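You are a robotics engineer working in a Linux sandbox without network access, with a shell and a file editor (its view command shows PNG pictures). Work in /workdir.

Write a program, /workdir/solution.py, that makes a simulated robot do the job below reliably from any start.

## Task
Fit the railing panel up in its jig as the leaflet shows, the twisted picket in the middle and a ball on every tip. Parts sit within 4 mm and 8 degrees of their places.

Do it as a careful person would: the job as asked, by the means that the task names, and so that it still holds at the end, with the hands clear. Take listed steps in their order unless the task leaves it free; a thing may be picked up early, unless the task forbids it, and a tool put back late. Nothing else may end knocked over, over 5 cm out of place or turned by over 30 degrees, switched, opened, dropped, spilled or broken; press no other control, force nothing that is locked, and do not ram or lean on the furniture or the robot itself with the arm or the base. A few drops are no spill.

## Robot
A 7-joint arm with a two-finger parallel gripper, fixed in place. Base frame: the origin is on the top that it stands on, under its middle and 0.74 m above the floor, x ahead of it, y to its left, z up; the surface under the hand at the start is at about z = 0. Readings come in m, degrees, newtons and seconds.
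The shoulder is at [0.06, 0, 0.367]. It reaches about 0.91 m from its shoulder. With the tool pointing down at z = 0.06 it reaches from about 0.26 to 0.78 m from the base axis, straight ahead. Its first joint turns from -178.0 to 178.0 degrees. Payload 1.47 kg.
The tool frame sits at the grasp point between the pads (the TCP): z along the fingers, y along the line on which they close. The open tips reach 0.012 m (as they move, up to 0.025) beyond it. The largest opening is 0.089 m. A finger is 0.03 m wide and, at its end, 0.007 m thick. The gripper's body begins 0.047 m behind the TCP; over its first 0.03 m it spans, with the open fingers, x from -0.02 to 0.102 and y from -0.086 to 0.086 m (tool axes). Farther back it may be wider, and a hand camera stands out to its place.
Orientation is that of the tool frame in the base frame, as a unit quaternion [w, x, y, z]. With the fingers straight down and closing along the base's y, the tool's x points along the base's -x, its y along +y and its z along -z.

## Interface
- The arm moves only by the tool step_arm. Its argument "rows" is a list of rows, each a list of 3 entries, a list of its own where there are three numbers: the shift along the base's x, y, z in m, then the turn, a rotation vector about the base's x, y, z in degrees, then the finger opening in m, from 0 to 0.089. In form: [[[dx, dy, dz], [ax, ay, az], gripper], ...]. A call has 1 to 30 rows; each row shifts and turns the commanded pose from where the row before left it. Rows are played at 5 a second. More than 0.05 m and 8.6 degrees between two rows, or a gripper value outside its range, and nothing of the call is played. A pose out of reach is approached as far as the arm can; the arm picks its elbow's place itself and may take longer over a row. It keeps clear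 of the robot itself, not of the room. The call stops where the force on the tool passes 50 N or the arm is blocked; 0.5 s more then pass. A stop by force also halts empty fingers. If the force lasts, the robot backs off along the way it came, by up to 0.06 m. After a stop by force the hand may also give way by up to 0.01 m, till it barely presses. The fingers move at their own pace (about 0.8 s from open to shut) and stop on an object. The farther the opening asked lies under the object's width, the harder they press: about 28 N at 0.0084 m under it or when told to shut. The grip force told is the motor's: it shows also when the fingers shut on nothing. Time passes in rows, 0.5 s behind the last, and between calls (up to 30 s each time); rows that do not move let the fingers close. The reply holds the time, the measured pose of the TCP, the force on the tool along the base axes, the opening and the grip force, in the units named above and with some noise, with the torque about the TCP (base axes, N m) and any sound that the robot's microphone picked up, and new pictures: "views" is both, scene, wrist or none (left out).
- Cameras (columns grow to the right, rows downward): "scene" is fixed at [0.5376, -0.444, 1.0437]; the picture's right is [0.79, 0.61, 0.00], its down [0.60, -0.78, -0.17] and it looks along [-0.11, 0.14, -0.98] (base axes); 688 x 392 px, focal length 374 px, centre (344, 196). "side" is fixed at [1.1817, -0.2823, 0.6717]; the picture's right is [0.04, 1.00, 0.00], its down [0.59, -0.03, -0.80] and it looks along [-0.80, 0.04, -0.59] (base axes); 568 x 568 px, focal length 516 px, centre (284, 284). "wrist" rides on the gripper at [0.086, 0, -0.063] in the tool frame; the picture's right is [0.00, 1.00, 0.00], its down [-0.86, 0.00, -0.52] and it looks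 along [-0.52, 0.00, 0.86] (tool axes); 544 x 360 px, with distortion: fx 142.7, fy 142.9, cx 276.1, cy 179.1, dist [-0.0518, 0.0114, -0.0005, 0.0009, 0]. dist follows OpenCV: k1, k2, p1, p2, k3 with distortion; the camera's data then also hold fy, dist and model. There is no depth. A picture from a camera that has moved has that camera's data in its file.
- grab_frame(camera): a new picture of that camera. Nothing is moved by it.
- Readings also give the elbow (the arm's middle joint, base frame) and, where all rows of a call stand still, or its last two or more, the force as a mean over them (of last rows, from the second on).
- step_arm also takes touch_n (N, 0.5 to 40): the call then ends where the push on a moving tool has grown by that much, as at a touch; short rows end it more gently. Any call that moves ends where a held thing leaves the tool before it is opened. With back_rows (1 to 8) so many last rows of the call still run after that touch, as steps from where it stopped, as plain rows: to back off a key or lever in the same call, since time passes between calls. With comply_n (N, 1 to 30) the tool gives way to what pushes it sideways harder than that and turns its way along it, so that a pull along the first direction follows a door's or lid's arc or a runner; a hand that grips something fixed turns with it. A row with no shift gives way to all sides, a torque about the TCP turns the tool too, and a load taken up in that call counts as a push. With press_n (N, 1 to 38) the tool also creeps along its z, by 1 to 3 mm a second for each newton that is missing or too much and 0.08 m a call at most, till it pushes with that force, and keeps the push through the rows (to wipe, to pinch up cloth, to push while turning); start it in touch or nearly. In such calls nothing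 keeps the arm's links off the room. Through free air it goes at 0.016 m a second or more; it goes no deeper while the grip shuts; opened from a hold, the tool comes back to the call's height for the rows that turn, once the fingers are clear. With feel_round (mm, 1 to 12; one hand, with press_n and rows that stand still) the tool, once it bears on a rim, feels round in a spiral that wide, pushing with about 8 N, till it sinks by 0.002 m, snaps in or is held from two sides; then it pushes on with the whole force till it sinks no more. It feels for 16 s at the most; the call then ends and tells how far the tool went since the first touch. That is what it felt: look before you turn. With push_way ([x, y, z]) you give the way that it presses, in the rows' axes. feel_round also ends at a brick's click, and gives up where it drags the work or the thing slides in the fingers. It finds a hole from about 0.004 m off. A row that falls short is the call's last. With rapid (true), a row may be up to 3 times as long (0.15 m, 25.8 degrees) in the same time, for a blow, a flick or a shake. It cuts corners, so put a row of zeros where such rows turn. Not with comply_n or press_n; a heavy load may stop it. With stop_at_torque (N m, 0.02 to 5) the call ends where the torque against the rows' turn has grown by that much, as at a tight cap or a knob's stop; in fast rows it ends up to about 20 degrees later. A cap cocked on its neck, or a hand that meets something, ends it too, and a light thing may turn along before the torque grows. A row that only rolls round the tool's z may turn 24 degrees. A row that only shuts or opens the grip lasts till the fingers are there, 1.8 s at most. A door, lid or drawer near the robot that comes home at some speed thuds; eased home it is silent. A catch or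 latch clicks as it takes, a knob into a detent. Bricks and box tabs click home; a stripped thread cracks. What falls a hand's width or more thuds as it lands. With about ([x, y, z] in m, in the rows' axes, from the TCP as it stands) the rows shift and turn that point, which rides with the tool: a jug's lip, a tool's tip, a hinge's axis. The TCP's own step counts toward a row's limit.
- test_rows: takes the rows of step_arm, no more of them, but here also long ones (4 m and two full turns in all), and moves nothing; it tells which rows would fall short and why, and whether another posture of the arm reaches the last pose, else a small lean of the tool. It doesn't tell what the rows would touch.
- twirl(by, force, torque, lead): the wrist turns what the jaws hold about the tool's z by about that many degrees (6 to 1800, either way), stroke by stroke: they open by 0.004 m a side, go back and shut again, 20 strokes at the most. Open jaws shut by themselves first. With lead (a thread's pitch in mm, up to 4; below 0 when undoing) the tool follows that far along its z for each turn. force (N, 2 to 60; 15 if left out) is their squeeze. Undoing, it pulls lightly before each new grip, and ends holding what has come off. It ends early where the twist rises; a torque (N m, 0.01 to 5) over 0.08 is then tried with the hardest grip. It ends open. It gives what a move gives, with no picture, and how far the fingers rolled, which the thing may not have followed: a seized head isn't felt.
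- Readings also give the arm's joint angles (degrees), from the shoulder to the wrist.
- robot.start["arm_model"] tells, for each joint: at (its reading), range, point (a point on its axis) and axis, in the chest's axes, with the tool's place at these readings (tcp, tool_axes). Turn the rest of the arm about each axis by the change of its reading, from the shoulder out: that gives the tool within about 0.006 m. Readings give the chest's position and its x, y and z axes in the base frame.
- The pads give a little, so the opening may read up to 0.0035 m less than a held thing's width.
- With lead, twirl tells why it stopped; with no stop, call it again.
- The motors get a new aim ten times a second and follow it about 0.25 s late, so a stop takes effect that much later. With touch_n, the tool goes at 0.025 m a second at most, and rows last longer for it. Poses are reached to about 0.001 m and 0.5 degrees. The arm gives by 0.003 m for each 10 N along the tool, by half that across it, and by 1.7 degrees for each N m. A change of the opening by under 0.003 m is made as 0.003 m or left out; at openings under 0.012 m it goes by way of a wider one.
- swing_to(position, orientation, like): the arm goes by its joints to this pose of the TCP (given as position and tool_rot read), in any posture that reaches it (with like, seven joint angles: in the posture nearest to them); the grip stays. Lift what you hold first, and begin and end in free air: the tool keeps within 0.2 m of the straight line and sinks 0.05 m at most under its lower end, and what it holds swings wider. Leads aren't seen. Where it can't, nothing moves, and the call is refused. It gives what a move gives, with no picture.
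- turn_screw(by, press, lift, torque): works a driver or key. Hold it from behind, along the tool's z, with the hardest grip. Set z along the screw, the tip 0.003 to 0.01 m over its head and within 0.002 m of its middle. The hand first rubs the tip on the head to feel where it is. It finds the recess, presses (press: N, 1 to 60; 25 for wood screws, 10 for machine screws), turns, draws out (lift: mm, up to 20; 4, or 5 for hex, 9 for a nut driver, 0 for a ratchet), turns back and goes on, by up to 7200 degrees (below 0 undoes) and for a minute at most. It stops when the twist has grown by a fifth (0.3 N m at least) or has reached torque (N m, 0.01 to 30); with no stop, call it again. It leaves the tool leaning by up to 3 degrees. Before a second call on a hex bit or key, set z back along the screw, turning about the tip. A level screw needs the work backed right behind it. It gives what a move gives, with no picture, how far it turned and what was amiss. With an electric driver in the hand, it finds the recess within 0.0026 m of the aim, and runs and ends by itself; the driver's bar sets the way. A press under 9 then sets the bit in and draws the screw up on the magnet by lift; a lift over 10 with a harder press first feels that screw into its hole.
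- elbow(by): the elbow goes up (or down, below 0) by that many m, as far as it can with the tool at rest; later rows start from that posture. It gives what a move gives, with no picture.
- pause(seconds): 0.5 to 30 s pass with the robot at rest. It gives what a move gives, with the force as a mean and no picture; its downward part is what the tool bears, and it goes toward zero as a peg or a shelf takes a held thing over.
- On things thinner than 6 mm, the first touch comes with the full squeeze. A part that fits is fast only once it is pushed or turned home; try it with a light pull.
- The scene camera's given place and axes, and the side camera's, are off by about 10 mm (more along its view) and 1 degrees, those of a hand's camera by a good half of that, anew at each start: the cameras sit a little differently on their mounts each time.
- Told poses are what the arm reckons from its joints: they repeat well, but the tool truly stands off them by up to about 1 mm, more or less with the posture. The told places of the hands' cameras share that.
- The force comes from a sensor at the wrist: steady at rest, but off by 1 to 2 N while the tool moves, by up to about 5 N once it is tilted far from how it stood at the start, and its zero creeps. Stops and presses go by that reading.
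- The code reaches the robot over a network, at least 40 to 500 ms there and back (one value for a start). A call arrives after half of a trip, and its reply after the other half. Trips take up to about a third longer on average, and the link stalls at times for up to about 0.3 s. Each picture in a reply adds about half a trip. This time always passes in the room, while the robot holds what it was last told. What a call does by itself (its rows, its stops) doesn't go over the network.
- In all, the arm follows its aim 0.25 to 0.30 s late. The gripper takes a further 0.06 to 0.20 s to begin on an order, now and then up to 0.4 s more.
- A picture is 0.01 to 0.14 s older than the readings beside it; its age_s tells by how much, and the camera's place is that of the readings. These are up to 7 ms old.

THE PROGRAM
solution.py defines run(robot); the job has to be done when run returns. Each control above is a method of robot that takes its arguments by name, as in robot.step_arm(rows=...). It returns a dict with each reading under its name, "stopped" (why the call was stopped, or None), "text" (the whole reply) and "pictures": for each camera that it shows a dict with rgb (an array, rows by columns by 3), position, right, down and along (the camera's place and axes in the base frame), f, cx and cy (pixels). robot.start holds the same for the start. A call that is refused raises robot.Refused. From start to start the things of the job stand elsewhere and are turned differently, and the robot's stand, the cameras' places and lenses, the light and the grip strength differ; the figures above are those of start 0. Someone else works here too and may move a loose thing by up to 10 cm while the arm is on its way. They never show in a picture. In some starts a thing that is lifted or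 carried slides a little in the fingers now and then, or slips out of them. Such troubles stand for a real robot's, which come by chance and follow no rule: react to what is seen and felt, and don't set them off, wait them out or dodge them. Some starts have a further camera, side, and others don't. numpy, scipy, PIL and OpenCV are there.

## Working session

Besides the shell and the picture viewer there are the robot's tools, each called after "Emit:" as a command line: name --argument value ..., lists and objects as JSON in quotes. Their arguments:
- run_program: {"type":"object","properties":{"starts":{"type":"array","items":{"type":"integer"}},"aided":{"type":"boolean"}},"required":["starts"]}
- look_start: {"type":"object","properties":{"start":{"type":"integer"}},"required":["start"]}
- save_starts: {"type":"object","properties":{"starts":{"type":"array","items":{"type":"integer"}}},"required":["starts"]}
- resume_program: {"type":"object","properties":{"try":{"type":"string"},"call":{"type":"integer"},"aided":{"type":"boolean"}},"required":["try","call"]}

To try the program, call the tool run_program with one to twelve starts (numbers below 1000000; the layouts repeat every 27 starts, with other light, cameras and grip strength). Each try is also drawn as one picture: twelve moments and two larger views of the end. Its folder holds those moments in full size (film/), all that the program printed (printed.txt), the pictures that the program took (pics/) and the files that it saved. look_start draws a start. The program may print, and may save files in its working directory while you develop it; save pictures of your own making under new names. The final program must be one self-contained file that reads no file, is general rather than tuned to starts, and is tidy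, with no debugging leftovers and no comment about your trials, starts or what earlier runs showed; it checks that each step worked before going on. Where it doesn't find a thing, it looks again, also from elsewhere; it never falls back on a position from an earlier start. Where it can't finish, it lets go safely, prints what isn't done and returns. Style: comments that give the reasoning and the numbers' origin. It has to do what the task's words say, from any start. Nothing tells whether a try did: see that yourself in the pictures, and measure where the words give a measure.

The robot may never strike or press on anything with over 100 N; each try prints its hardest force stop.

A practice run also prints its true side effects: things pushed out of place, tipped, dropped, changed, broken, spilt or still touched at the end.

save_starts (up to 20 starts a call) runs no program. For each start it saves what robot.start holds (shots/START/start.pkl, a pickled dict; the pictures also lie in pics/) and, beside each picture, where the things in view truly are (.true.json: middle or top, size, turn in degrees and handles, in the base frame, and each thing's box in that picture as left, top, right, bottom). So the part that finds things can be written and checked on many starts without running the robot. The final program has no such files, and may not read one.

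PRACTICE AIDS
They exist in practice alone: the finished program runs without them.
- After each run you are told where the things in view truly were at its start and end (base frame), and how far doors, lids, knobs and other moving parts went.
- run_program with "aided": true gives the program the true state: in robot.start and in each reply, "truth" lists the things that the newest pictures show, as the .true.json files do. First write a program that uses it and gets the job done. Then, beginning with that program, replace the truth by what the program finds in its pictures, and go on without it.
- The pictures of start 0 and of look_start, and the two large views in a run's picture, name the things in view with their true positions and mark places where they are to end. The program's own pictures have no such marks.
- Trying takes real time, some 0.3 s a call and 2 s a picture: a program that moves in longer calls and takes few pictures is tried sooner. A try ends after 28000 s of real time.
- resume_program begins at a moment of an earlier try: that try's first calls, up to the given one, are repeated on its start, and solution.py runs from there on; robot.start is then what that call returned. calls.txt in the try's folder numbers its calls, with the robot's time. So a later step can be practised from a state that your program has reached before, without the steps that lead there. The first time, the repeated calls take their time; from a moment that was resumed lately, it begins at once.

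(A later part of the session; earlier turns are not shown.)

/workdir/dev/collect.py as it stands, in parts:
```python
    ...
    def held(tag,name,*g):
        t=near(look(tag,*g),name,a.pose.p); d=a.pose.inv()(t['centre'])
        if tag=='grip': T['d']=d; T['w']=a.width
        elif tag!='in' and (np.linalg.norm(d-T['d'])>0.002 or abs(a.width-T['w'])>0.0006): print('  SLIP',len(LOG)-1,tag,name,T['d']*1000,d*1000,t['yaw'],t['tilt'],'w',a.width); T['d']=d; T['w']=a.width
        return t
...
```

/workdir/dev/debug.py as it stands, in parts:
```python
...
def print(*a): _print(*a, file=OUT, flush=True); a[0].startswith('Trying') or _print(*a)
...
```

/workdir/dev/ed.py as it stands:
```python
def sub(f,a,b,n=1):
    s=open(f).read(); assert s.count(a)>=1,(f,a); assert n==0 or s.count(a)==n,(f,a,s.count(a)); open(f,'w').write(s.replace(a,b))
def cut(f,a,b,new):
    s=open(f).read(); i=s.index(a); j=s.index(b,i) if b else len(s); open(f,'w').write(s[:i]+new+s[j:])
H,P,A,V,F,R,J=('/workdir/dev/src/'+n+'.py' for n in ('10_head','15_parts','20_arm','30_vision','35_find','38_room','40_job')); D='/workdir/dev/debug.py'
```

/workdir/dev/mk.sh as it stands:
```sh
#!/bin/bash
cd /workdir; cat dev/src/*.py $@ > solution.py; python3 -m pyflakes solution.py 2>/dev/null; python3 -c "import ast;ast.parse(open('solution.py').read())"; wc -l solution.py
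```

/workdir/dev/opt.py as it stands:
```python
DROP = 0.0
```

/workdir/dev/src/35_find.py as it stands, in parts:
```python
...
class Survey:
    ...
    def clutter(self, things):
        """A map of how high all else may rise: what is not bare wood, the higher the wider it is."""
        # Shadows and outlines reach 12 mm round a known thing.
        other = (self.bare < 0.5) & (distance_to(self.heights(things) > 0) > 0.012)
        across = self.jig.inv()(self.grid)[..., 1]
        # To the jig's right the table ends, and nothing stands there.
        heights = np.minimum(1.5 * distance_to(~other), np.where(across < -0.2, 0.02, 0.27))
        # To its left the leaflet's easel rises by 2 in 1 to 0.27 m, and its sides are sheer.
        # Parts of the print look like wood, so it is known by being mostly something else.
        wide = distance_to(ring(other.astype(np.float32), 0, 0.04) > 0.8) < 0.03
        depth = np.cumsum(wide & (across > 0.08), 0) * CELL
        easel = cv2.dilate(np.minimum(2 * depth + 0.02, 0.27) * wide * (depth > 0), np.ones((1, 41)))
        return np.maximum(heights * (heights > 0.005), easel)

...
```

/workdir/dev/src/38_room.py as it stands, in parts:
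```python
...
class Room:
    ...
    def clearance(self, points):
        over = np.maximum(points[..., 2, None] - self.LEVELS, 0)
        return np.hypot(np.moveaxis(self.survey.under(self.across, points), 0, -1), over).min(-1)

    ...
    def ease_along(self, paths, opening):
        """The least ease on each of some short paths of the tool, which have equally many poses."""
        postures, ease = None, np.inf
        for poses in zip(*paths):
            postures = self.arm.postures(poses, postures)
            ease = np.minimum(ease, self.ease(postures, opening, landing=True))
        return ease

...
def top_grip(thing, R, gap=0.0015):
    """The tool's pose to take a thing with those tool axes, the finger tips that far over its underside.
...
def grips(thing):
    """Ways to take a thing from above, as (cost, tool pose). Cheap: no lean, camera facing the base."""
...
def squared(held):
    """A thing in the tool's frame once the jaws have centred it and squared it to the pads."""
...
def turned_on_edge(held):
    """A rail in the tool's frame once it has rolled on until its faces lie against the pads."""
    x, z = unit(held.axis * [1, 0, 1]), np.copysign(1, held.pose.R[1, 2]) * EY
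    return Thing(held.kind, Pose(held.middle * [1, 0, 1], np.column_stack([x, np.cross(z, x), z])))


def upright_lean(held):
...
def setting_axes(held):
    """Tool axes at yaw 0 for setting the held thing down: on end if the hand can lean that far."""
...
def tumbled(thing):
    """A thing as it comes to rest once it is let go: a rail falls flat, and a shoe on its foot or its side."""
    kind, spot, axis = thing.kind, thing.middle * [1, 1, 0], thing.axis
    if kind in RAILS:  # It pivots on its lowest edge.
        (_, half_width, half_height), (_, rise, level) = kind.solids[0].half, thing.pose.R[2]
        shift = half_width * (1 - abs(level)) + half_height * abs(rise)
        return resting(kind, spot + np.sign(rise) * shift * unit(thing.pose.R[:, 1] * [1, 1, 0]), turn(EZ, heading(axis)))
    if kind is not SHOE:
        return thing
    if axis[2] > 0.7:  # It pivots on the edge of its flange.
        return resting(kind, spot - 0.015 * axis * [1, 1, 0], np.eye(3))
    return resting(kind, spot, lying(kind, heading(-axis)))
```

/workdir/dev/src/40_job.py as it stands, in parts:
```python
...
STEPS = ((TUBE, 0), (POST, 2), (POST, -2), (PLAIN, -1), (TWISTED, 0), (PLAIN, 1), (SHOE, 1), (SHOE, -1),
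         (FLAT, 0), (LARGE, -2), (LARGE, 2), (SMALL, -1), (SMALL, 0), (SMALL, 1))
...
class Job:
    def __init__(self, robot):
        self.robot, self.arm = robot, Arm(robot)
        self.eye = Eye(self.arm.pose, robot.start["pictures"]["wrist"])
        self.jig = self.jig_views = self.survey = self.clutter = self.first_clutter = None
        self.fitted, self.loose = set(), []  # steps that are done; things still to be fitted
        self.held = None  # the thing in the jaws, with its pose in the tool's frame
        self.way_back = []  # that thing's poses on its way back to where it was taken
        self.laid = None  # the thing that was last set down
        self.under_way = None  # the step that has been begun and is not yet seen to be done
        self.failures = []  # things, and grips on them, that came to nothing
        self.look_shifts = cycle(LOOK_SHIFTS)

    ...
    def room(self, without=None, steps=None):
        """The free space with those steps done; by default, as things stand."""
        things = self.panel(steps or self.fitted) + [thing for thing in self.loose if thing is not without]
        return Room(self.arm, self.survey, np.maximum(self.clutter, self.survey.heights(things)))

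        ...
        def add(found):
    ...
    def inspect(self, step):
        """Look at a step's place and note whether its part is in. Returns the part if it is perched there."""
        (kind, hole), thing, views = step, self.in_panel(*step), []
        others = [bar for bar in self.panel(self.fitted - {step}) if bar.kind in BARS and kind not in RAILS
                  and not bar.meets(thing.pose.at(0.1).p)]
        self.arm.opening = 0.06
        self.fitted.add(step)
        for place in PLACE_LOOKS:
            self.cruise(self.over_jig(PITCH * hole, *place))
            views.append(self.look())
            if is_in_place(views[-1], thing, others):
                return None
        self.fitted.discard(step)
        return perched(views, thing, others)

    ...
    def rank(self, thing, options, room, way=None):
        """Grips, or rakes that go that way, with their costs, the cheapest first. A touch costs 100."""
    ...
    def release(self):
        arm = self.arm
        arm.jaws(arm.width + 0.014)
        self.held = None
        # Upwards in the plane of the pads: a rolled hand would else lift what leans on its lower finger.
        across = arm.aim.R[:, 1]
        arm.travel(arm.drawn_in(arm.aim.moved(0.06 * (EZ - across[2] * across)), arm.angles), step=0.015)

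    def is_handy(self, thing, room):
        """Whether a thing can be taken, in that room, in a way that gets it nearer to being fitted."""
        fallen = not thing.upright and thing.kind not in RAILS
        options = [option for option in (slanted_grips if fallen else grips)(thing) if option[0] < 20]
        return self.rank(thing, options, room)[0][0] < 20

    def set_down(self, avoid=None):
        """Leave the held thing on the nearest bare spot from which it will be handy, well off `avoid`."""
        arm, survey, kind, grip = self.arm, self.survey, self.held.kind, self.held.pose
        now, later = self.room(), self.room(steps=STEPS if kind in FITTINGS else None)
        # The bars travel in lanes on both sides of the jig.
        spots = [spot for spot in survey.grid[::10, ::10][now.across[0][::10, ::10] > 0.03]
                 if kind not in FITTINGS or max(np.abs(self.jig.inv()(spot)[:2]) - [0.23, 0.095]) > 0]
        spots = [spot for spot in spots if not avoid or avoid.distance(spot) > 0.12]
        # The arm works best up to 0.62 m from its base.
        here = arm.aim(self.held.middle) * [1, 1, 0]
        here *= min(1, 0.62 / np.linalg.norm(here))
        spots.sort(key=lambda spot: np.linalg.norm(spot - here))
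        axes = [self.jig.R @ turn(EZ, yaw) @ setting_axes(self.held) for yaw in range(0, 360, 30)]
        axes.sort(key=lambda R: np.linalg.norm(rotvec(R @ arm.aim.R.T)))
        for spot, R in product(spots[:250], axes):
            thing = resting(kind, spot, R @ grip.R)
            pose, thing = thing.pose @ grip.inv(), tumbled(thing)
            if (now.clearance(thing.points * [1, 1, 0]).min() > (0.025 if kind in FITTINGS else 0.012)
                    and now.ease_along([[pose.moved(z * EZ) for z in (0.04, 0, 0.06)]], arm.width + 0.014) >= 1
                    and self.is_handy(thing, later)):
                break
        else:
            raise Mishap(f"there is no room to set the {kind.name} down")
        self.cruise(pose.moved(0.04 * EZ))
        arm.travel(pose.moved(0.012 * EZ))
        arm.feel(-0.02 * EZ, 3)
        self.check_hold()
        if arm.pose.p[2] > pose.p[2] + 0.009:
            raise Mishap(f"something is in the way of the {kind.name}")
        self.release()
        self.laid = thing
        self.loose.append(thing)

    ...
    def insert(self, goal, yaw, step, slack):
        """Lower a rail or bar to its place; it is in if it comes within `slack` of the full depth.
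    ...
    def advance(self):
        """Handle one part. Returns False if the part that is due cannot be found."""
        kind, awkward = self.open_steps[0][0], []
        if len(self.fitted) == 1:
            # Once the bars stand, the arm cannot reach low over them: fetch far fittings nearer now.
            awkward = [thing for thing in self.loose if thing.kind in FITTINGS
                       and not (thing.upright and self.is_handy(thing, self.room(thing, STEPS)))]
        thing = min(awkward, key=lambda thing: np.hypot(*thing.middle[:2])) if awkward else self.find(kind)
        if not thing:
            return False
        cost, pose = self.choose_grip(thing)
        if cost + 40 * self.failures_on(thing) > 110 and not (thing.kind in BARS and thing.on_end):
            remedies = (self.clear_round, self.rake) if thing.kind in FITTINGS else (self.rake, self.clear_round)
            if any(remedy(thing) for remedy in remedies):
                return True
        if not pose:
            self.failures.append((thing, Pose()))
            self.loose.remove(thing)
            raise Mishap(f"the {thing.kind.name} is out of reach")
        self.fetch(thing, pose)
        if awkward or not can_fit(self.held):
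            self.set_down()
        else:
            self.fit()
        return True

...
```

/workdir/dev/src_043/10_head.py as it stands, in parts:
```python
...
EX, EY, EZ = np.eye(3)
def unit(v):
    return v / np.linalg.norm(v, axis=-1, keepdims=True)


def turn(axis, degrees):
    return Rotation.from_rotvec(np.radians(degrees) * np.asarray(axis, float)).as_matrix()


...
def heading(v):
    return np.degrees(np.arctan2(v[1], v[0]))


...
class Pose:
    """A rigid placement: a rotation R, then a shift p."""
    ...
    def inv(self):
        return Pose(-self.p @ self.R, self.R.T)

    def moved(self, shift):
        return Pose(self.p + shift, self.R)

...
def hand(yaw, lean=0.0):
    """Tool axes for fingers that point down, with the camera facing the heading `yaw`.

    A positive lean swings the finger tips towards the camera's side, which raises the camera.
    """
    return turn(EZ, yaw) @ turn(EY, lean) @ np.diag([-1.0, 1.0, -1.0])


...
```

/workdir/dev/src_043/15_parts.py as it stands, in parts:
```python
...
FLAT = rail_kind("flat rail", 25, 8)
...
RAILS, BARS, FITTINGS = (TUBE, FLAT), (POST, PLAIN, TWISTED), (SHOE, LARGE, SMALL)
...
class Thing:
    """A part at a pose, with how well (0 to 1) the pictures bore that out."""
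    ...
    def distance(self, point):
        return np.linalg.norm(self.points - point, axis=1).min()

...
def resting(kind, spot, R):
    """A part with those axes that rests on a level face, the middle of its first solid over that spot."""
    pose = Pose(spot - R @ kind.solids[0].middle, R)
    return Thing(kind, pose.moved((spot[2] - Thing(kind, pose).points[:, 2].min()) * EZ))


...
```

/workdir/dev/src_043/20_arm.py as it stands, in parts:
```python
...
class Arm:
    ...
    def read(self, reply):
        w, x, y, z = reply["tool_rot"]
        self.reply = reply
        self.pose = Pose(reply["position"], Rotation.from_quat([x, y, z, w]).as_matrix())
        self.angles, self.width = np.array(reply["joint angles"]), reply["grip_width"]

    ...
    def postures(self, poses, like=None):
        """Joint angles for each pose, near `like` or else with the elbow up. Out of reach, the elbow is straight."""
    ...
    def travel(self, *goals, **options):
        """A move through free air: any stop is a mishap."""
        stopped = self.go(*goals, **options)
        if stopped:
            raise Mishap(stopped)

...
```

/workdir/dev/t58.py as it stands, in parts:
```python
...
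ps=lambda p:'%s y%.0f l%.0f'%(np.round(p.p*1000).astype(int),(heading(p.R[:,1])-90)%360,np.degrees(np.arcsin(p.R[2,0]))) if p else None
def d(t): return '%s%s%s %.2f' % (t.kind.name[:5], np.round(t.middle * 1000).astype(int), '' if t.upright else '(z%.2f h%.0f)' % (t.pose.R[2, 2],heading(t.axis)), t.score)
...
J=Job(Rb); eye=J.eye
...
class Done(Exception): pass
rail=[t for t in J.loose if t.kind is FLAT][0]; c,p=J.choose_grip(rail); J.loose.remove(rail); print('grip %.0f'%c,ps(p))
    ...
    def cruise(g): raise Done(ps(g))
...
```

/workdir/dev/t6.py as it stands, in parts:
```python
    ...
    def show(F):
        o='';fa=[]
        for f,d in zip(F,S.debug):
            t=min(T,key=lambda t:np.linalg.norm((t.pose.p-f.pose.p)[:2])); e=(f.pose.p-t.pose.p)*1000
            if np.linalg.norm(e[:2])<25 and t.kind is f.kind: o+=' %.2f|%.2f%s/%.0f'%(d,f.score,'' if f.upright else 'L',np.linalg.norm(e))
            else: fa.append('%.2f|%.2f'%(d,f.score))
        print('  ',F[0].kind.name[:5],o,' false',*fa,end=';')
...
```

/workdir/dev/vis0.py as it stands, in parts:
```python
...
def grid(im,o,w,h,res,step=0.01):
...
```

View /tmp/a.png

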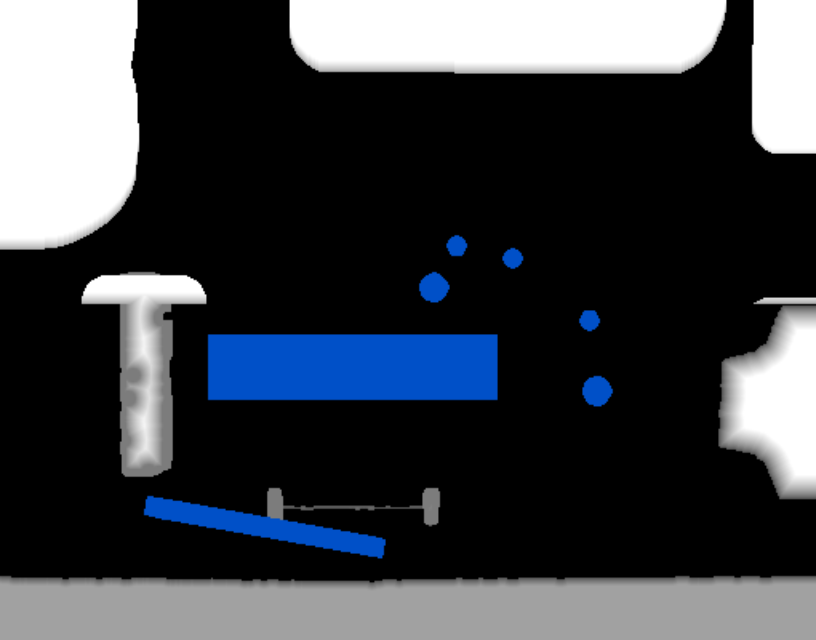

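```bash
cd /workdir/dev; cat > t59.py <<'E'
exec(open('/workdir/dev/t58.py').read().split('for shift,lean,f in')[0])
pose=top_grip(rail,hand(heading(rail.axis),0)); J.held=turned_on_edge(squared(Thing(FLAT,pose.inv()@rail.pose))); J.arm.width=.008; grip=J.held.pose; now=J.room()
print(grip.p*1000,grip.R,J.held.kind.name)
for x,y in ((.37,-.384),(.39,-.384),(.41,-.384),(.45,-.384),(.41,-.364),(.29,-.484),(.37,-.124),(.35,-.084)):
  for yaw in (0,180):
    R=J.jig.R@turn(EZ,yaw)@setting_axes(J.held); thing=resting(FLAT,np.array([x,y,0]),R@grip.R); pose,thing=thing.pose@grip.inv(),tumbled(thing)
    print(x,y,yaw,ps(pose),d(thing),'clear %.0f'%(1000*now.clearance(thing.points*[1,1,0]).min()),'ease %.2f'%now.ease_along([[pose.moved(z*EZ) for z in (.04,0,.06)]],.022)[0],'cost %.0f'%J.rank(thing,grips(thing),now)[0][0],J.arm.postures([pose])[0].round())
E
export OMP_NUM_THREADS=1; python3 t59.py 044_start176 450 8 | tail -19
```

```text
[ 0.   0.  12.8] [[-1. -0.  0.]
 [ 0.  0.  1.]
 [-0.  1.  0.]] flat rail
0.37 -0.384 0 [ 370 -393   21] y360 l0 flat [ 370 -391    4] 1.00 clear 12 ease 1.07 cost 5 [-62.  67.   1.  68.  19.  85. 111.]
0.37 -0.384 180 [ 370 -375   21] y180 l0 flat [ 370 -377    4] 1.00 clear 16 ease -2.73 cost 5 [ -41.   39.   -1.  127. -118.   35.   72.]
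0.39 -0.384 0 [ 390 -393   21] y360 l0 flat [ 390 -391    4] 1.00 clear 12 ease 1.13 cost 5 [-60.  69.   1.  64.  20.  87. 112.]
0.39 -0.384 180 [ 390 -375   21] y180 l0 flat [ 390 -377    4] 1.00 clear 26 ease -1.51 cost 4 [ -39.   40.   -1.  124. -114.   35.   70.]
0.41 -0.384 0 [ 410 -393   21] y360 l0 flat [ 410 -391    4] 1.00 clear 12 ease 1.13 cost 4 [-59.  72.   1.  59.  20.  89. 114.]
0.41 -0.384 180 [ 410 -375   21] y180 l0 flat [ 410 -377    4] 1.00 clear 26 ease -1.99 cost 4 [ -37.   42.   -1.  121. -110.   35.   67.]
0.45 -0.384 0 [ 450 -393   21] y360 l0 flat [ 450 -391    4] 1.00 clear 12 ease 1.03 cost 4 [-56.  80.   1.  44.  22.  95. 119.]
0.45 -0.384 180 [ 450 -375   21] y180 l0 flat [ 450 -377    4] 1.00 clear 26 ease -1.99 cost 4 [ -34.   44.   -2.  115. -103.   34.   62.]
0.41 -0.364 0 [ 410 -373   21] y360 l0 flat [ 410 -371    4] 1.00 clear 32 ease 1.13 cost 4 [-58.  67.   1.  67.  21.  85. 114.]
0.41 -0.364 180 [ 410 -355   21] y180 l0 flat [ 410 -357    4] 1.00 clear 42 ease -1.85 cost 4 [ -35.   40.   -1.  124. -109.   36.   69.]
0.29 -0.484 0 [ 290 -493   21] y360 l0 flat [ 290 -491    4] 1.00 clear 22 ease -9.00 cost 6 [-72.  95.   1.  23.  12. 113. 109.]
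0.29 -0.484 180 [ 290 -475   21] y180 l0 flat [ 290 -477    4] 1.00 clear 10 ease -9.00 cost 6 [-47.  55.  -1. 127.  41. -45. -87.]
0.37 -0.124 0 [ 370 -133   21] y360 l0 flat [ 370 -131    4] 1.00 clear 6 ease -2.73 cost 2 [-42.  39.   2. 127.  39.  54. 104.]
0.37 -0.124 180 [ 370 -115   21] y180 l0 flat [ 370 -117    4] 1.00 clear 19 ease 1.13 cost 2 [  2.  32.  -2. 144. -85.  43.  84.]
0.35 -0.084 0 [350 -93  21] y360 l0 flat [350 -91   4] 1.00 clear 46 ease -2.23 cost 21 [-39.  36.   2. 135.  45.  50. 101.]
0.35 -0.084 180 [350 -75  21] y180 l0 flat [350 -77   4] 1.00 clear 51 ease 1.13 cost 21 [ 10.  31.  -2. 146. -79.  44.  87.]
```

```bash
cd /workdir/dev; python3 - <<'E'
import sys; sys.path.insert(0,'/workdir/dev')
from ed import *
sub(R,'''    """A rail in the tool's frame once it has rolled on until its faces lie against the pads."""
    x, z = unit(held.axis * [1, 0, 1]), np.copysign(1, held.pose.R[1, 2]) * EY
    return Thing(held.kind, Pose(held.middle * [1, 0, 1], np.column_stack([x, np.cross(z, x), z])))
''','''    """A rail in the tool's frame once it has rolled on until its faces lie against the pads."""
    x, z = unit(held.axis * [1, 0, 1]), np.copysign(1, held.pose.R[1, 2]) * EY
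    sunk = 0.01 * abs(held.pose.R[2, 2])  # Its low edge swings down: the arm feels it 8 mm lower after 50 degrees.
    return Thing(held.kind, Pose(held.middle * [1, 0, 1] + sunk * EZ, np.column_stack([x, np.cross(z, x), z])))
''')
sub(R,'''        (_, half_width, half_height), (_, rise, level) = kind.solids[0].half, thing.pose.R[2]
        shift = half_width * (1 - abs(level)) + half_height * abs(rise)
        return resting(kind, spot + np.sign(rise) * shift * unit(thing.pose.R[:, 1] * [1, 1, 0]), turn(EZ, heading(axis)))
''','''        (_, half_width, half_height), (_, rise, level) = kind.solids[0].half, thing.pose.R[2]
        uphill = np.sign(rise) * unit(thing.pose.R[:, 1] * [1, 1, 0])
        shift = half_width * (1 - abs(level)) + half_height * abs(rise)
        return resting(kind, spot + shift * uphill, turn(EZ, heading(axis)))
''')
sub(J,'''        self.laid = None  # the thing that was last set down
''','''        self.laid = None  # the thing that was last set down
        self.spots_used = []  # where things were set down since a part was last fitted
''')
sub(J,'''        now, later = self.room(), self.room(steps=STEPS if kind in FITTINGS else None)
        # The bars travel in lanes on both sides of the jig.
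        spots = [spot for spot in survey.grid[::10, ::10][now.across[0][::10, ::10] > 0.03]
                 if kind not in FITTINGS or max(np.abs(self.jig.inv()(spot)[:2]) - [0.23, 0.095]) > 0]
        spots = [spot for spot in spots if not avoid or avoid.distance(spot) > 0.12]
''','''        waits = kind in (FLAT, *FITTINGS)  # It may have to wait for the bars, which travel in lanes beside the jig.
        now, later = self.room(), self.room(steps=STEPS if waits else None)
        spots = [spot for spot in survey.grid[::10, ::10][now.across[0][::10, ::10] > 0.03]
                 if not waits or max(np.abs(self.jig.inv()(spot)[:2]) - [0.23, 0.095]) > 0]
        # A spot that led nowhere may have something in the way that the pictures do not show.
        spots = [spot for spot in spots if (not avoid or avoid.distance(spot) > 0.12)
                 and all(np.linalg.norm(spot - used) > 0.03 for used in self.spots_used)]
''')
sub(J,'''        self.cruise(pose.moved(0.04 * EZ))
        arm.travel(pose.moved(0.012 * EZ))
''','''        self.spots_used.append(spot)
        self.cruise(pose.moved(0.04 * EZ))
        arm.travel(pose.moved(0.012 * EZ))
''')
sub(J,'''        self.fitted.add(step)
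        self.release()
''','''        self.fitted.add(step)
        self.spots_used.clear()
        self.release()
''')
sub(J,'''            # Once the bars stand, the arm cannot reach low over them: fetch far fittings nearer now.
            awkward = [thing for thing in self.loose if thing.kind in FITTINGS
                       and not (thing.upright and self.is_handy(thing, self.room(thing, STEPS)))]
''','''            # Standing bars will be in the arm's way: set right what leans or lies, and fetch far fittings nearer.
            awkward = [thing for thing in self.loose if thing.kind in (FLAT, *FITTINGS) and not thing.upright
                       or thing.kind in FITTINGS and not self.is_handy(thing, self.room(thing, STEPS))]
''')
E
export OMP_NUM_THREADS=1; (python3 t58.py 044_start176 450 8 | tail -12 > /tmp/a.txt & python3 t57.py 042_start149:6 042_start138:6 041_start124:6  > /tmp/b.txt 2>&1; wait); cat /tmp/a.txt /tmp/b.txt; ./mk.sh dev/opt.py dev/debug.py
```

```text
    -0.03 0 turned_on_edge [ 250 -430   62] y30 l0 0s
    -0.03 0 <lambda> [ 279 -483   61] y360 l0 0s
    -0.03 28 turned_on_edge [ 217 -448   64] y30 l20 0s
    -0.03 28 <lambda> [ 243 -483   66] y360 l28 0s
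    0 0 turned_on_edge [ 389 -397   62] y360 l0 0s
    0 0 <lambda> [ 369 -483   61] y360 l0 0s
    0 28 turned_on_edge [ 116 -438   64] y360 l20 1s
    0 28 <lambda> [ 413 -483   66] y360 l28 0s
    0.03 0 turned_on_edge [ 459 -377   62] y360 l0 0s
    0.03 0 <lambda> [ 259 -483   61] y360 l0 0s
    0.03 28 turned_on_edge [  52 -448   64] y180 l20 1s
    0.03 28 <lambda> [ 223 -483   66] y360 l28 0s
042_start149:6 grip 35 [ 372 -473   25] y176 l0
    -0.03 0 [ 252 -434   69] y30 l-0 0s
    -0.03 180 [ 400 -401   69] y0 l0 0s
    0 0 [ 410 -401   69] y0 l-0 0s
    0 180 [ 450 -381   69] y0 l0 1s
    0.03 0 [ 160 -441   69] y0 l-0 1s
    0.03 180 [ 460 -381   69] y0 l0 1s
042_start138:6 grip 35 [ 377 -472   25] y176 l0
    -0.03 0 [ 359 -399   67] y0 l0 0s
    -0.03 180 [ 282 -402   67] y30 l-0 0s
    0 0 [ 129 -440   67] y0 l0 1s
    0 180 [  89 -440   67] y0 l-0 1s
    0.03 0 [  74 -395   67] y270 l0 1s
    0.03 180 [  19 -440   67] y0 l-0 1s
041_start124:6 grip 33 [ 504 -474   29] y188 l28
    -0.03 0 [ 420 -399   68] y360 l-0 0s
    -0.03 180 [ 440 -399   68] y360 l0 0s
    0 0 [ 370 -399   68] y360 l-0 0s
    0 180 [ 277 -417   68] y30 l0 1s
    0.03 0 [ 263 -422   68] y30 l-0 1s
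    0.03 180 [ 460 -379   68] y360 l0 0s
1998 solution.py
```

```bash
cd /workdir/dev; cat > t60.py <<'E'
exec(open('/workdir/dev/t57.py').read().split('    for shift in')[0])
def d(t): return '%s%s' % (t.kind.name[:5], np.round(t.middle * 1000).astype(int))
pose=top_grip(rail,hand(heading(rail.axis),0)); J.held=turned_on_edge(squared(Thing(FLAT,pose.inv()@rail.pose))); grip=J.held.pose; now=J.room(); later=J.room(steps=STEPS); l8=J.room(steps=STEPS[:8])
for x,y in ((.37,-.384),(.39,-.384),(.41,-.384),(.37,-.364),(.39,-.364),(.41,-.364),(.37,-.144),(.37,-.124)):
  for yaw in (0,180):
    R=J.jig.R@turn(EZ,yaw)@setting_axes(J.held); thing=resting(FLAT,np.array([x,y,0]),R@grip.R); pose,thing=thing.pose@grip.inv(),tumbled(thing)
    print(x,y,yaw,ps(pose),d(thing),'clear %.0f'%(1000*now.clearance(thing.points*[1,1,0]).min()),'ease %.2f'%now.ease_along([[pose.moved(z*EZ) for z in (.04,0,.06)]],.022)[0],'cost %.0f %.0f'%(J.rank(thing,grips(thing),later)[0][0],J.rank(thing,grips(thing),l8)[0][0]))
E
export OMP_NUM_THREADS=1; python3 t60.py 042_start138:6
```

```text
042_start138:6 grip 35 [ 377 -472   25] y176 l0
0.37 -0.384 0 [ 370 -399   27] y0 l0 flat [ 370 -391    4] clear 14 ease 1.56 cost 5 5
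0.37 -0.384 180 [ 370 -369   27] y180 l0 flat [ 370 -377    4] clear 16 ease -0.06 cost 21 5
0.39 -0.384 0 [ 390 -399   27] y0 l0 flat [ 390 -391    4] clear 12 ease 1.56 cost 5 5
0.39 -0.384 180 [ 390 -369   27] y180 l0 flat [ 390 -377    4] clear 22 ease -0.06 cost 4 4
0.41 -0.384 0 [ 410 -399   27] y0 l0 flat [ 410 -391    4] clear 0 ease 1.56 cost 4 4
0.41 -0.384 180 [ 410 -369   27] y180 l0 flat [ 410 -377    4] clear 7 ease -0.06 cost 4 4
0.37 -0.364 0 [ 370 -379   27] y0 l0 flat [ 370 -371    4] clear 16 ease 1.93 cost 21 5
0.37 -0.364 180 [ 370 -349   27] y180 l0 flat [ 370 -357    4] clear 16 ease -0.48 cost 22 4
0.39 -0.364 0 [ 390 -379   27] y0 l0 flat [ 390 -371    4] clear 25 ease 1.93 cost 16 4
0.39 -0.364 180 [ 390 -349   27] y180 l0 flat [ 390 -357    4] clear 35 ease -0.48 cost 22 4
0.41 -0.364 0 [ 410 -379   27] y0 l0 flat [ 410 -371    4] clear 13 ease 1.93 cost 4 4
0.41 -0.364 180 [ 410 -349   27] y180 l0 flat [ 410 -357    4] clear 26 ease -0.48 cost 22 4
0.37 -0.144 0 [ 370 -159   27] y0 l0 flat [ 370 -151    4] clear 16 ease -0.06 cost 2 2
0.37 -0.144 180 [ 370 -129   27] y180 l0 flat [ 370 -137    4] clear 17 ease -1.75 cost 2 2
0.37 -0.124 0 [ 370 -139   27] y0 l0 flat [ 370 -131    4] clear 21 ease 1.54 cost 2 2
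0.37 -0.124 180 [ 370 -109   27] y180 l0 flat [ 370 -117    4] clear 30 ease -2.87 cost 2 2
```

```bash
cd /workdir/dev; python3 - <<'E'
import sys; sys.path.insert(0,'/workdir/dev')
from ed import *
sub(F,'''        across = self.jig.inv()(self.grid)[..., 1]
''','''        other[:, :3] = other[:, -3:] = True  # Nothing is to be laid beyond the ends of the grid.
        across = self.jig.inv()(self.grid)[..., 1]
''')
E
./mk.sh dev/opt.py dev/debug.py; cd ..; awk 'length>120{print FILENAME": "FNR": "length}' dev/src/*.py
```

```text
1999 solution.py
```

Emit:
run_program --starts '[176,165,178,184,169,203]' --aided true

```text
start 176: the program ran to its end; ended at 850 s after 443 calls; force stops 0; side effects: none; picture: runs/045_start176/film.png
truly, at the start (base frame, m): punched tube rail middle [0.466, -0.395, 0.01], turned -6.0 degrees; punched flat rail middle [0.342, -0.471, 0.011], turned -4.0 degrees; end post middle [0.17, -0.374, 0.098], turned 0.0 degrees; end post middle [0.17, -0.324, 0.098], turned 0.0 degrees; plain picket middle [0.17, -0.274, 0.094], turned 0.0 degrees; twisted picket middle [0.17, -0.224, 0.094], turned 0.0 degrees; plain picket middle [0.17, -0.174, 0.094], turned 0.0 degrees; cast picket shoe middle [0.667, -0.395, 0.012], turned -30.0 degrees; cast picket shoe middle [0.799, -0.272, 0.012], turned 5.0 degrees; large ball finial middle [0.651, -0.302, 0.026], turned 6.0 degrees; small ball finial middle [0.561, -0.114, 0.02], turned 13.0 degrees; small ball finial middle [0.63, -0.128, 0.02], turned 7.0 degrees; small ball finial middle [0.726, -0.206, 0.02], turned -31.0 degrees; large ball finial middle [0.735, -0.294, 0.026], turned -25.0 degrees
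truly, at the end (base frame, m): punched tube rail middle [0.429, -0.264, 0.018], turned 0.0 degrees; punched flat rail middle [0.43, -0.265, 0.172], turned 180.0 degrees; end post middle [0.3, -0.264, 0.098], turned 3.0 degrees; end post middle [0.56, -0.265, 0.098], turned 3.0 degrees; plain picket middle [0.495, -0.264, 0.098], turned 2.0 degrees; twisted picket middle [0.429, -0.264, 0.098], turned 3.0 degrees; plain picket middle [0.364, -0.264, 0.098], turned 3.0 degrees; cast picket shoe middle [0.364, -0.265, 0.04], turned -88.0 degrees; cast picket shoe middle [0.494, -0.264, 0.04], turned -88.0 degrees; large ball finial middle [0.3, -0.265, 0.202], turned -89.0 degrees; small ball finial middle [0.365, -0.265, 0.196], turned -88.0 degrees; small ball finial middle [0.43, -0.265, 0.196], turned -88.0 degrees; small ball finial middle [0.495, -0.265, 0.196], turned -88.0 degrees; large ball finial middle [0.56, -0.265, 0.202], turned -88.0 degrees
The panel is fitted up.

start 165: the program ran to its end; ended at 979 s after 523 calls; force stops 0; side effects: none; picture: runs/045_start165/film.png
truly, at the start (base frame, m): punched tube rail middle [0.386, -0.377, 0.01], turned -3.0 degrees; punched flat rail middle [0.346, -0.471, 0.011], turned -4.0 degrees; end post middle [0.17, -0.374, 0.098], turned 0.0 degrees; end post middle [0.17, -0.324, 0.098], turned 0.0 degrees; plain picket middle [0.17, -0.274, 0.094], turned 0.0 degrees; twisted picket middle [0.17, -0.224, 0.094], turned 0.0 degrees; plain picket middle [0.17, -0.174, 0.094], turned 0.0 degrees; cast picket shoe middle [0.572, -0.409, 0.012], turned 3.0 degrees; cast picket shoe middle [0.631, -0.461, 0.012], turned 8.0 degrees; large ball finial middle [0.674, -0.305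, 0.026], turned 9.0 degrees; small ball finial middle [0.563, -0.114, 0.02], turned -14.0 degrees; small ball finial middle [0.752, -0.193, 0.02], turned 7.0 degrees; small ball finial middle [0.616, -0.169, 0.02], turned -17.0 degrees; large ball finial middle [0.747, -0.302, 0.026], turned 0.0 degrees
truly, at the end (base frame, m): punched tube rail middle [0.43, -0.264, 0.018], turned 0.0 degrees; punched flat rail middle [0.43, -0.264, 0.172], turned 180.0 degrees; end post middle [0.56, -0.264, 0.098], turned 3.0 degrees; end post middle [0.3, -0.264, 0.098], turned 3.0 degrees; plain picket middle [0.495, -0.264, 0.098], turned 2.0 degrees; twisted picket middle [0.43, -0.264, 0.098], turned 2.0 degrees; plain picket middle [0.365, -0.264, 0.098], turned 2.0 degrees; cast picket shoe middle [0.495, -0.264, 0.04], turned -87.0 degrees; cast picket shoe middle [0.365, -0.264, 0.04], turned -89.0 degrees; large ball finial middle [0.56, -0.264, 0.202], turned -88.0 degrees; small ball finial middle [0.365, -0.264, 0.196], turned -88.0 degrees; small ball finial middle [0.495, -0.264, 0.196], turned -89.0 degrees; small ball finial middle [0.431, -0.264, 0.196], turned -88.0 degrees; large ball finial middle [0.3, -0.264, 0.202], turned -88.0 degrees
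The panel is fitted up.

start 178: the program ran to its end; ended at 1086 s after 577 calls; force stops 0; side effects: none; picture: runs/045_start178/film.png
truly, at the start (base frame, m): punched tube rail middle [0.437, -0.366, 0.01], turned 5.0 degrees; punched flat rail middle [0.51, -0.473, 0.011], turned 8.0 degrees; end post middle [0.17, -0.374, 0.098], turned 0.0 degrees; end post middle [0.17, -0.324, 0.098], turned 0.0 degrees; plain picket middle [0.17, -0.274, 0.094], turned 0.0 degrees; twisted picket middle [0.17, -0.224, 0.094], turned 0.0 degrees; plain picket middle [0.17, -0.174, 0.094], turned 0.0 degrees; cast picket shoe middle [0.657, -0.263, 0.012], turned 28.0 degrees; cast picket shoe middle [0.729, -0.462, 0.012], turned 22.0 degrees; large ball finial middle [0.666, -0.326, 0.026], turned 2.0 degrees; small ball finial middle [0.586, -0.126, 0.02], turned 30.0 degrees; small ball finial middle [0.753, -0.129, 0.02], turned 19.0 degrees; small ball finial middle [0.634, -0.128, 0.02], turned -32.0 degrees; large ball finial middle [0.725, -0.318, 0.026], turned 32.0 degrees
truly, at the end (base frame, m): punched tube rail middle [0.43, -0.264, 0.018], turned 0.0 degrees; punched flat rail middle [0.43, -0.264, 0.172], turned -180.0 degrees; end post middle [0.3, -0.264, 0.098], turned 3.0 degrees; end post middle [0.56, -0.264, 0.098], turned 3.0 degrees; plain picket middle [0.495, -0.264, 0.098], turned 3.0 degrees; twisted picket middle [0.43, -0.264, 0.098], turned 2.0 degrees; plain picket middle [0.365, -0.264, 0.098], turned 2.0 degrees; cast picket shoe middle [0.365, -0.264, 0.04], turned 2.0 degrees; cast picket shoe middle [0.495, -0.264, 0.04], turned -90.0 degrees; large ball finial middle [0.3, -0.264, 0.202],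 turned -88.0 degrees; small ball finial middle [0.365, -0.265, 0.196], turned -88.0 degrees; small ball finial middle [0.495, -0.264, 0.196], turned -88.0 degrees; small ball finial middle [0.43, -0.265, 0.196], turned 2.0 degrees; large ball finial middle [0.56, -0.264, 0.202], turned -89.0 degrees
The panel is fitted up.

start 184: the program ran to its end; ended at 934 s after 478 calls; force stops 0; side effects: none; picture: runs/045_start184/film.png
truly, at the start (base frame, m): punched tube rail middle [0.419, -0.347, 0.01], turned -5.0 degrees; punched flat rail middle [0.51, -0.445, 0.015], turned 1.0 degrees; end post middle [0.17, -0.374, 0.098], turned 0.0 degrees; end post middle [0.17, -0.324, 0.098], turned 0.0 degrees; plain picket middle [0.17, -0.274, 0.094], turned 0.0 degrees; twisted picket middle [0.17, -0.224, 0.094], turned 0.0 degrees; plain picket middle [0.17, -0.174, 0.094], turned 0.0 degrees; cast picket shoe middle [0.638, -0.386, 0.012], turned 38.0 degrees; cast picket shoe middle [0.759, -0.359, 0.012], turned 2.0 degrees; large ball finial middle [0.651, -0.308, 0.026], turned -26.0 degrees; small ball finial middle [0.562, -0.165, 0.02], turned -20.0 degrees; small ball finial middle [0.695, -0.224, 0.02], turned 4.0 degrees; small ball finial middle [0.606, -0.156, 0.02], turned 1.0 degrees; large ball finial middle [0.782, -0.269, 0.026], turned -17.0 degrees; leaflet middle [0.482, 0.003, 0.133], turned 3.0 degrees
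truly, at the end (base frame, m): punched tube rail middle [0.43, -0.264, 0.018], turned 0.0 degrees; punched flat rail middle [0.43, -0.264, 0.172], turned 0.0 degrees; end post middle [0.3, -0.264, 0.098], turned 3.0 degrees; end post middle [0.56, -0.264, 0.098], turned 3.0 degrees; plain picket middle [0.495, -0.264, 0.098], turned 2.0 degrees; twisted picket middle [0.43, -0.264, 0.098], turned 2.0 degrees; plain picket middle [0.365, -0.264, 0.098], turned 3.0 degrees; cast picket shoe middle [0.365, -0.264, 0.04], turned 1.0 degrees; cast picket shoe middle [0.495, -0.264, 0.04], turned -88.0 degrees; large ball finial middle [0.3, -0.265, 0.202], turned -87.0 degrees; small ball finial middle [0.365, -0.265, 0.196], turned -88.0 degrees; small ball finial middle [0.495, -0.265, 0.196], turned -88.0 degrees; small ball finial middle [0.43, -0.264, 0.196], turned -88.0 degrees; large ball finial middle [0.56, -0.264, 0.202], turned -88.0 degrees; leaflet middle [0.482, 0.003, 0.133], turned 3.0 degrees
The panel is fitted up.

start 169: the program ran to its end; ended at 1020 s after 448 calls; force stops 0; side effects: none; picture: runs/045_start169/film.png
truly, at the start (base frame, m): punched tube rail middle [0.385, -0.352, 0.01], turned -9.0 degrees; punched flat rail middle [0.512, -0.455, 0.016], turned 0.0 degrees; end post middle [0.17, -0.374, 0.098], turned 0.0 degrees; end post middle [0.17, -0.324, 0.098], turned 0.0 degrees; plain picket middle [0.17, -0.274, 0.094], turned 0.0 degrees; twisted picket middle [0.17, -0.224, 0.094], turned 0.0 degrees; plain picket middle [0.17, -0.174, 0.094], turned 0.0 degrees; cast picket shoe middle [0.578, -0.387, 0.012], turned -5.0 degrees; cast picket shoe middle [0.646, -0.235, 0.012], turned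 17.0 degrees; large ball finial middle [0.664, -0.288, 0.026], turned 2.0 degrees; small ball finial middle [0.601, -0.336, 0.02], turned -10.0 degrees; small ball finial middle [0.761, -0.152, 0.02], turned 16.0 degrees; small ball finial middle [0.66, -0.182, 0.02], turned 37.0 degrees; large ball finial middle [0.762, -0.296, 0.026], turned -35.0 degrees
truly, at the end (base frame, m): punched tube rail middle [0.43, -0.264, 0.018], turned 0.0 degrees; punched flat rail middle [0.43, -0.264, 0.172], turned 0.0 degrees; end post middle [0.3, -0.264, 0.098], turned 3.0 degrees; end post middle [0.56, -0.264, 0.098], turned 3.0 degrees; plain picket middle [0.495, -0.264, 0.098], turned 2.0 degrees; twisted picket middle [0.43, -0.264, 0.098], turned 2.0 degrees; plain picket middle [0.365, -0.264, 0.098], turned 3.0 degrees; cast picket shoe middle [0.365, -0.264, 0.04], turned 2.0 degrees; cast picket shoe middle [0.494, -0.264, 0.04], turned 2.0 degrees; large ball finial middle [0.56, -0.264, 0.202], turned -88.0 degrees; small ball finial middle [0.365, -0.264, 0.196], turned -88.0 degrees; small ball finial middle [0.495, -0.264, 0.196], turned -88.0 degrees; small ball finial middle [0.43, -0.264, 0.196], turned -88.0 degrees; large ball finial middle [0.3, -0.264, 0.202], turned -178.0 degrees; leaflet middle [0.442, 0.011, 0.133], turned -9.0 degrees
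The panel is fitted up.

start 203: the program ran to its end; ended at 1074 s after 500 calls; force stops 0; side effects: none; picture: runs/045_start203/film.png
truly, at the start (base frame, m): punched tube rail middle [0.466, -0.395, 0.01], turned -6.0 degrees; punched flat rail middle [0.342, -0.471, 0.011], turned -4.0 degrees; end post middle [0.17, -0.374, 0.098], turned 0.0 degrees; end post middle [0.17, -0.324, 0.098], turned 0.0 degrees; plain picket middle [0.17, -0.274, 0.094], turned 0.0 degrees; twisted picket middle [0.17, -0.224, 0.094], turned 0.0 degrees; plain picket middle [0.17, -0.174, 0.094], turned 0.0 degrees; cast picket shoe middle [0.667, -0.395, 0.012], turned -30.0 degrees; cast picket shoe middle [0.799, -0.272, 0.012], turned 5.0 degrees; large ball finial middle [0.651, -0.302, 0.026], turned 6.0 degrees; small ball finial middle [0.561, -0.114, 0.02], turned 13.0 degrees; small ball finial middle [0.63, -0.128, 0.02], turned 7.0 degrees; small ball finial middle [0.726, -0.206, 0.02], turned -31.0 degrees; large ball finial middle [0.735, -0.294, 0.026], turned -25.0 degrees; leaflet middle [0.609, 0.202, 0.133], turned 0.0 degrees
truly, at the end (base frame, m): punched tube rail middle [0.429, -0.264, 0.018], turned 0.0 degrees; punched flat rail middle [0.43, -0.264, 0.172], turned -180.0 degrees; end post middle [0.3, -0.264, 0.098], turned 3.0 degrees; end post middle [0.559, -0.264, 0.098], turned 3.0 degrees; plain picket middle [0.495, -0.264, 0.098], turned 3.0 degrees; twisted picket middle [0.43, -0.264, 0.098], turned 2.0 degrees; plain picket middle [0.364, -0.264, 0.098], turned 2.0 degrees; cast picket shoe middle [0.364, -0.264, 0.04], turned -89.0 degrees; cast picket shoe middle [0.494, -0.264, 0.04], turned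 -179.0 degrees; large ball finial middle [0.3, -0.264, 0.202], turned -87.0 degrees; small ball finial middle [0.365, -0.265, 0.196], turned -88.0 degrees; small ball finial middle [0.43, -0.264, 0.196], turned -88.0 degrees; small ball finial middle [0.495, -0.264, 0.196], turned -88.0 degrees; large ball finial middle [0.56, -0.264, 0.202], turned -87.0 degrees
The panel is fitted up.
```

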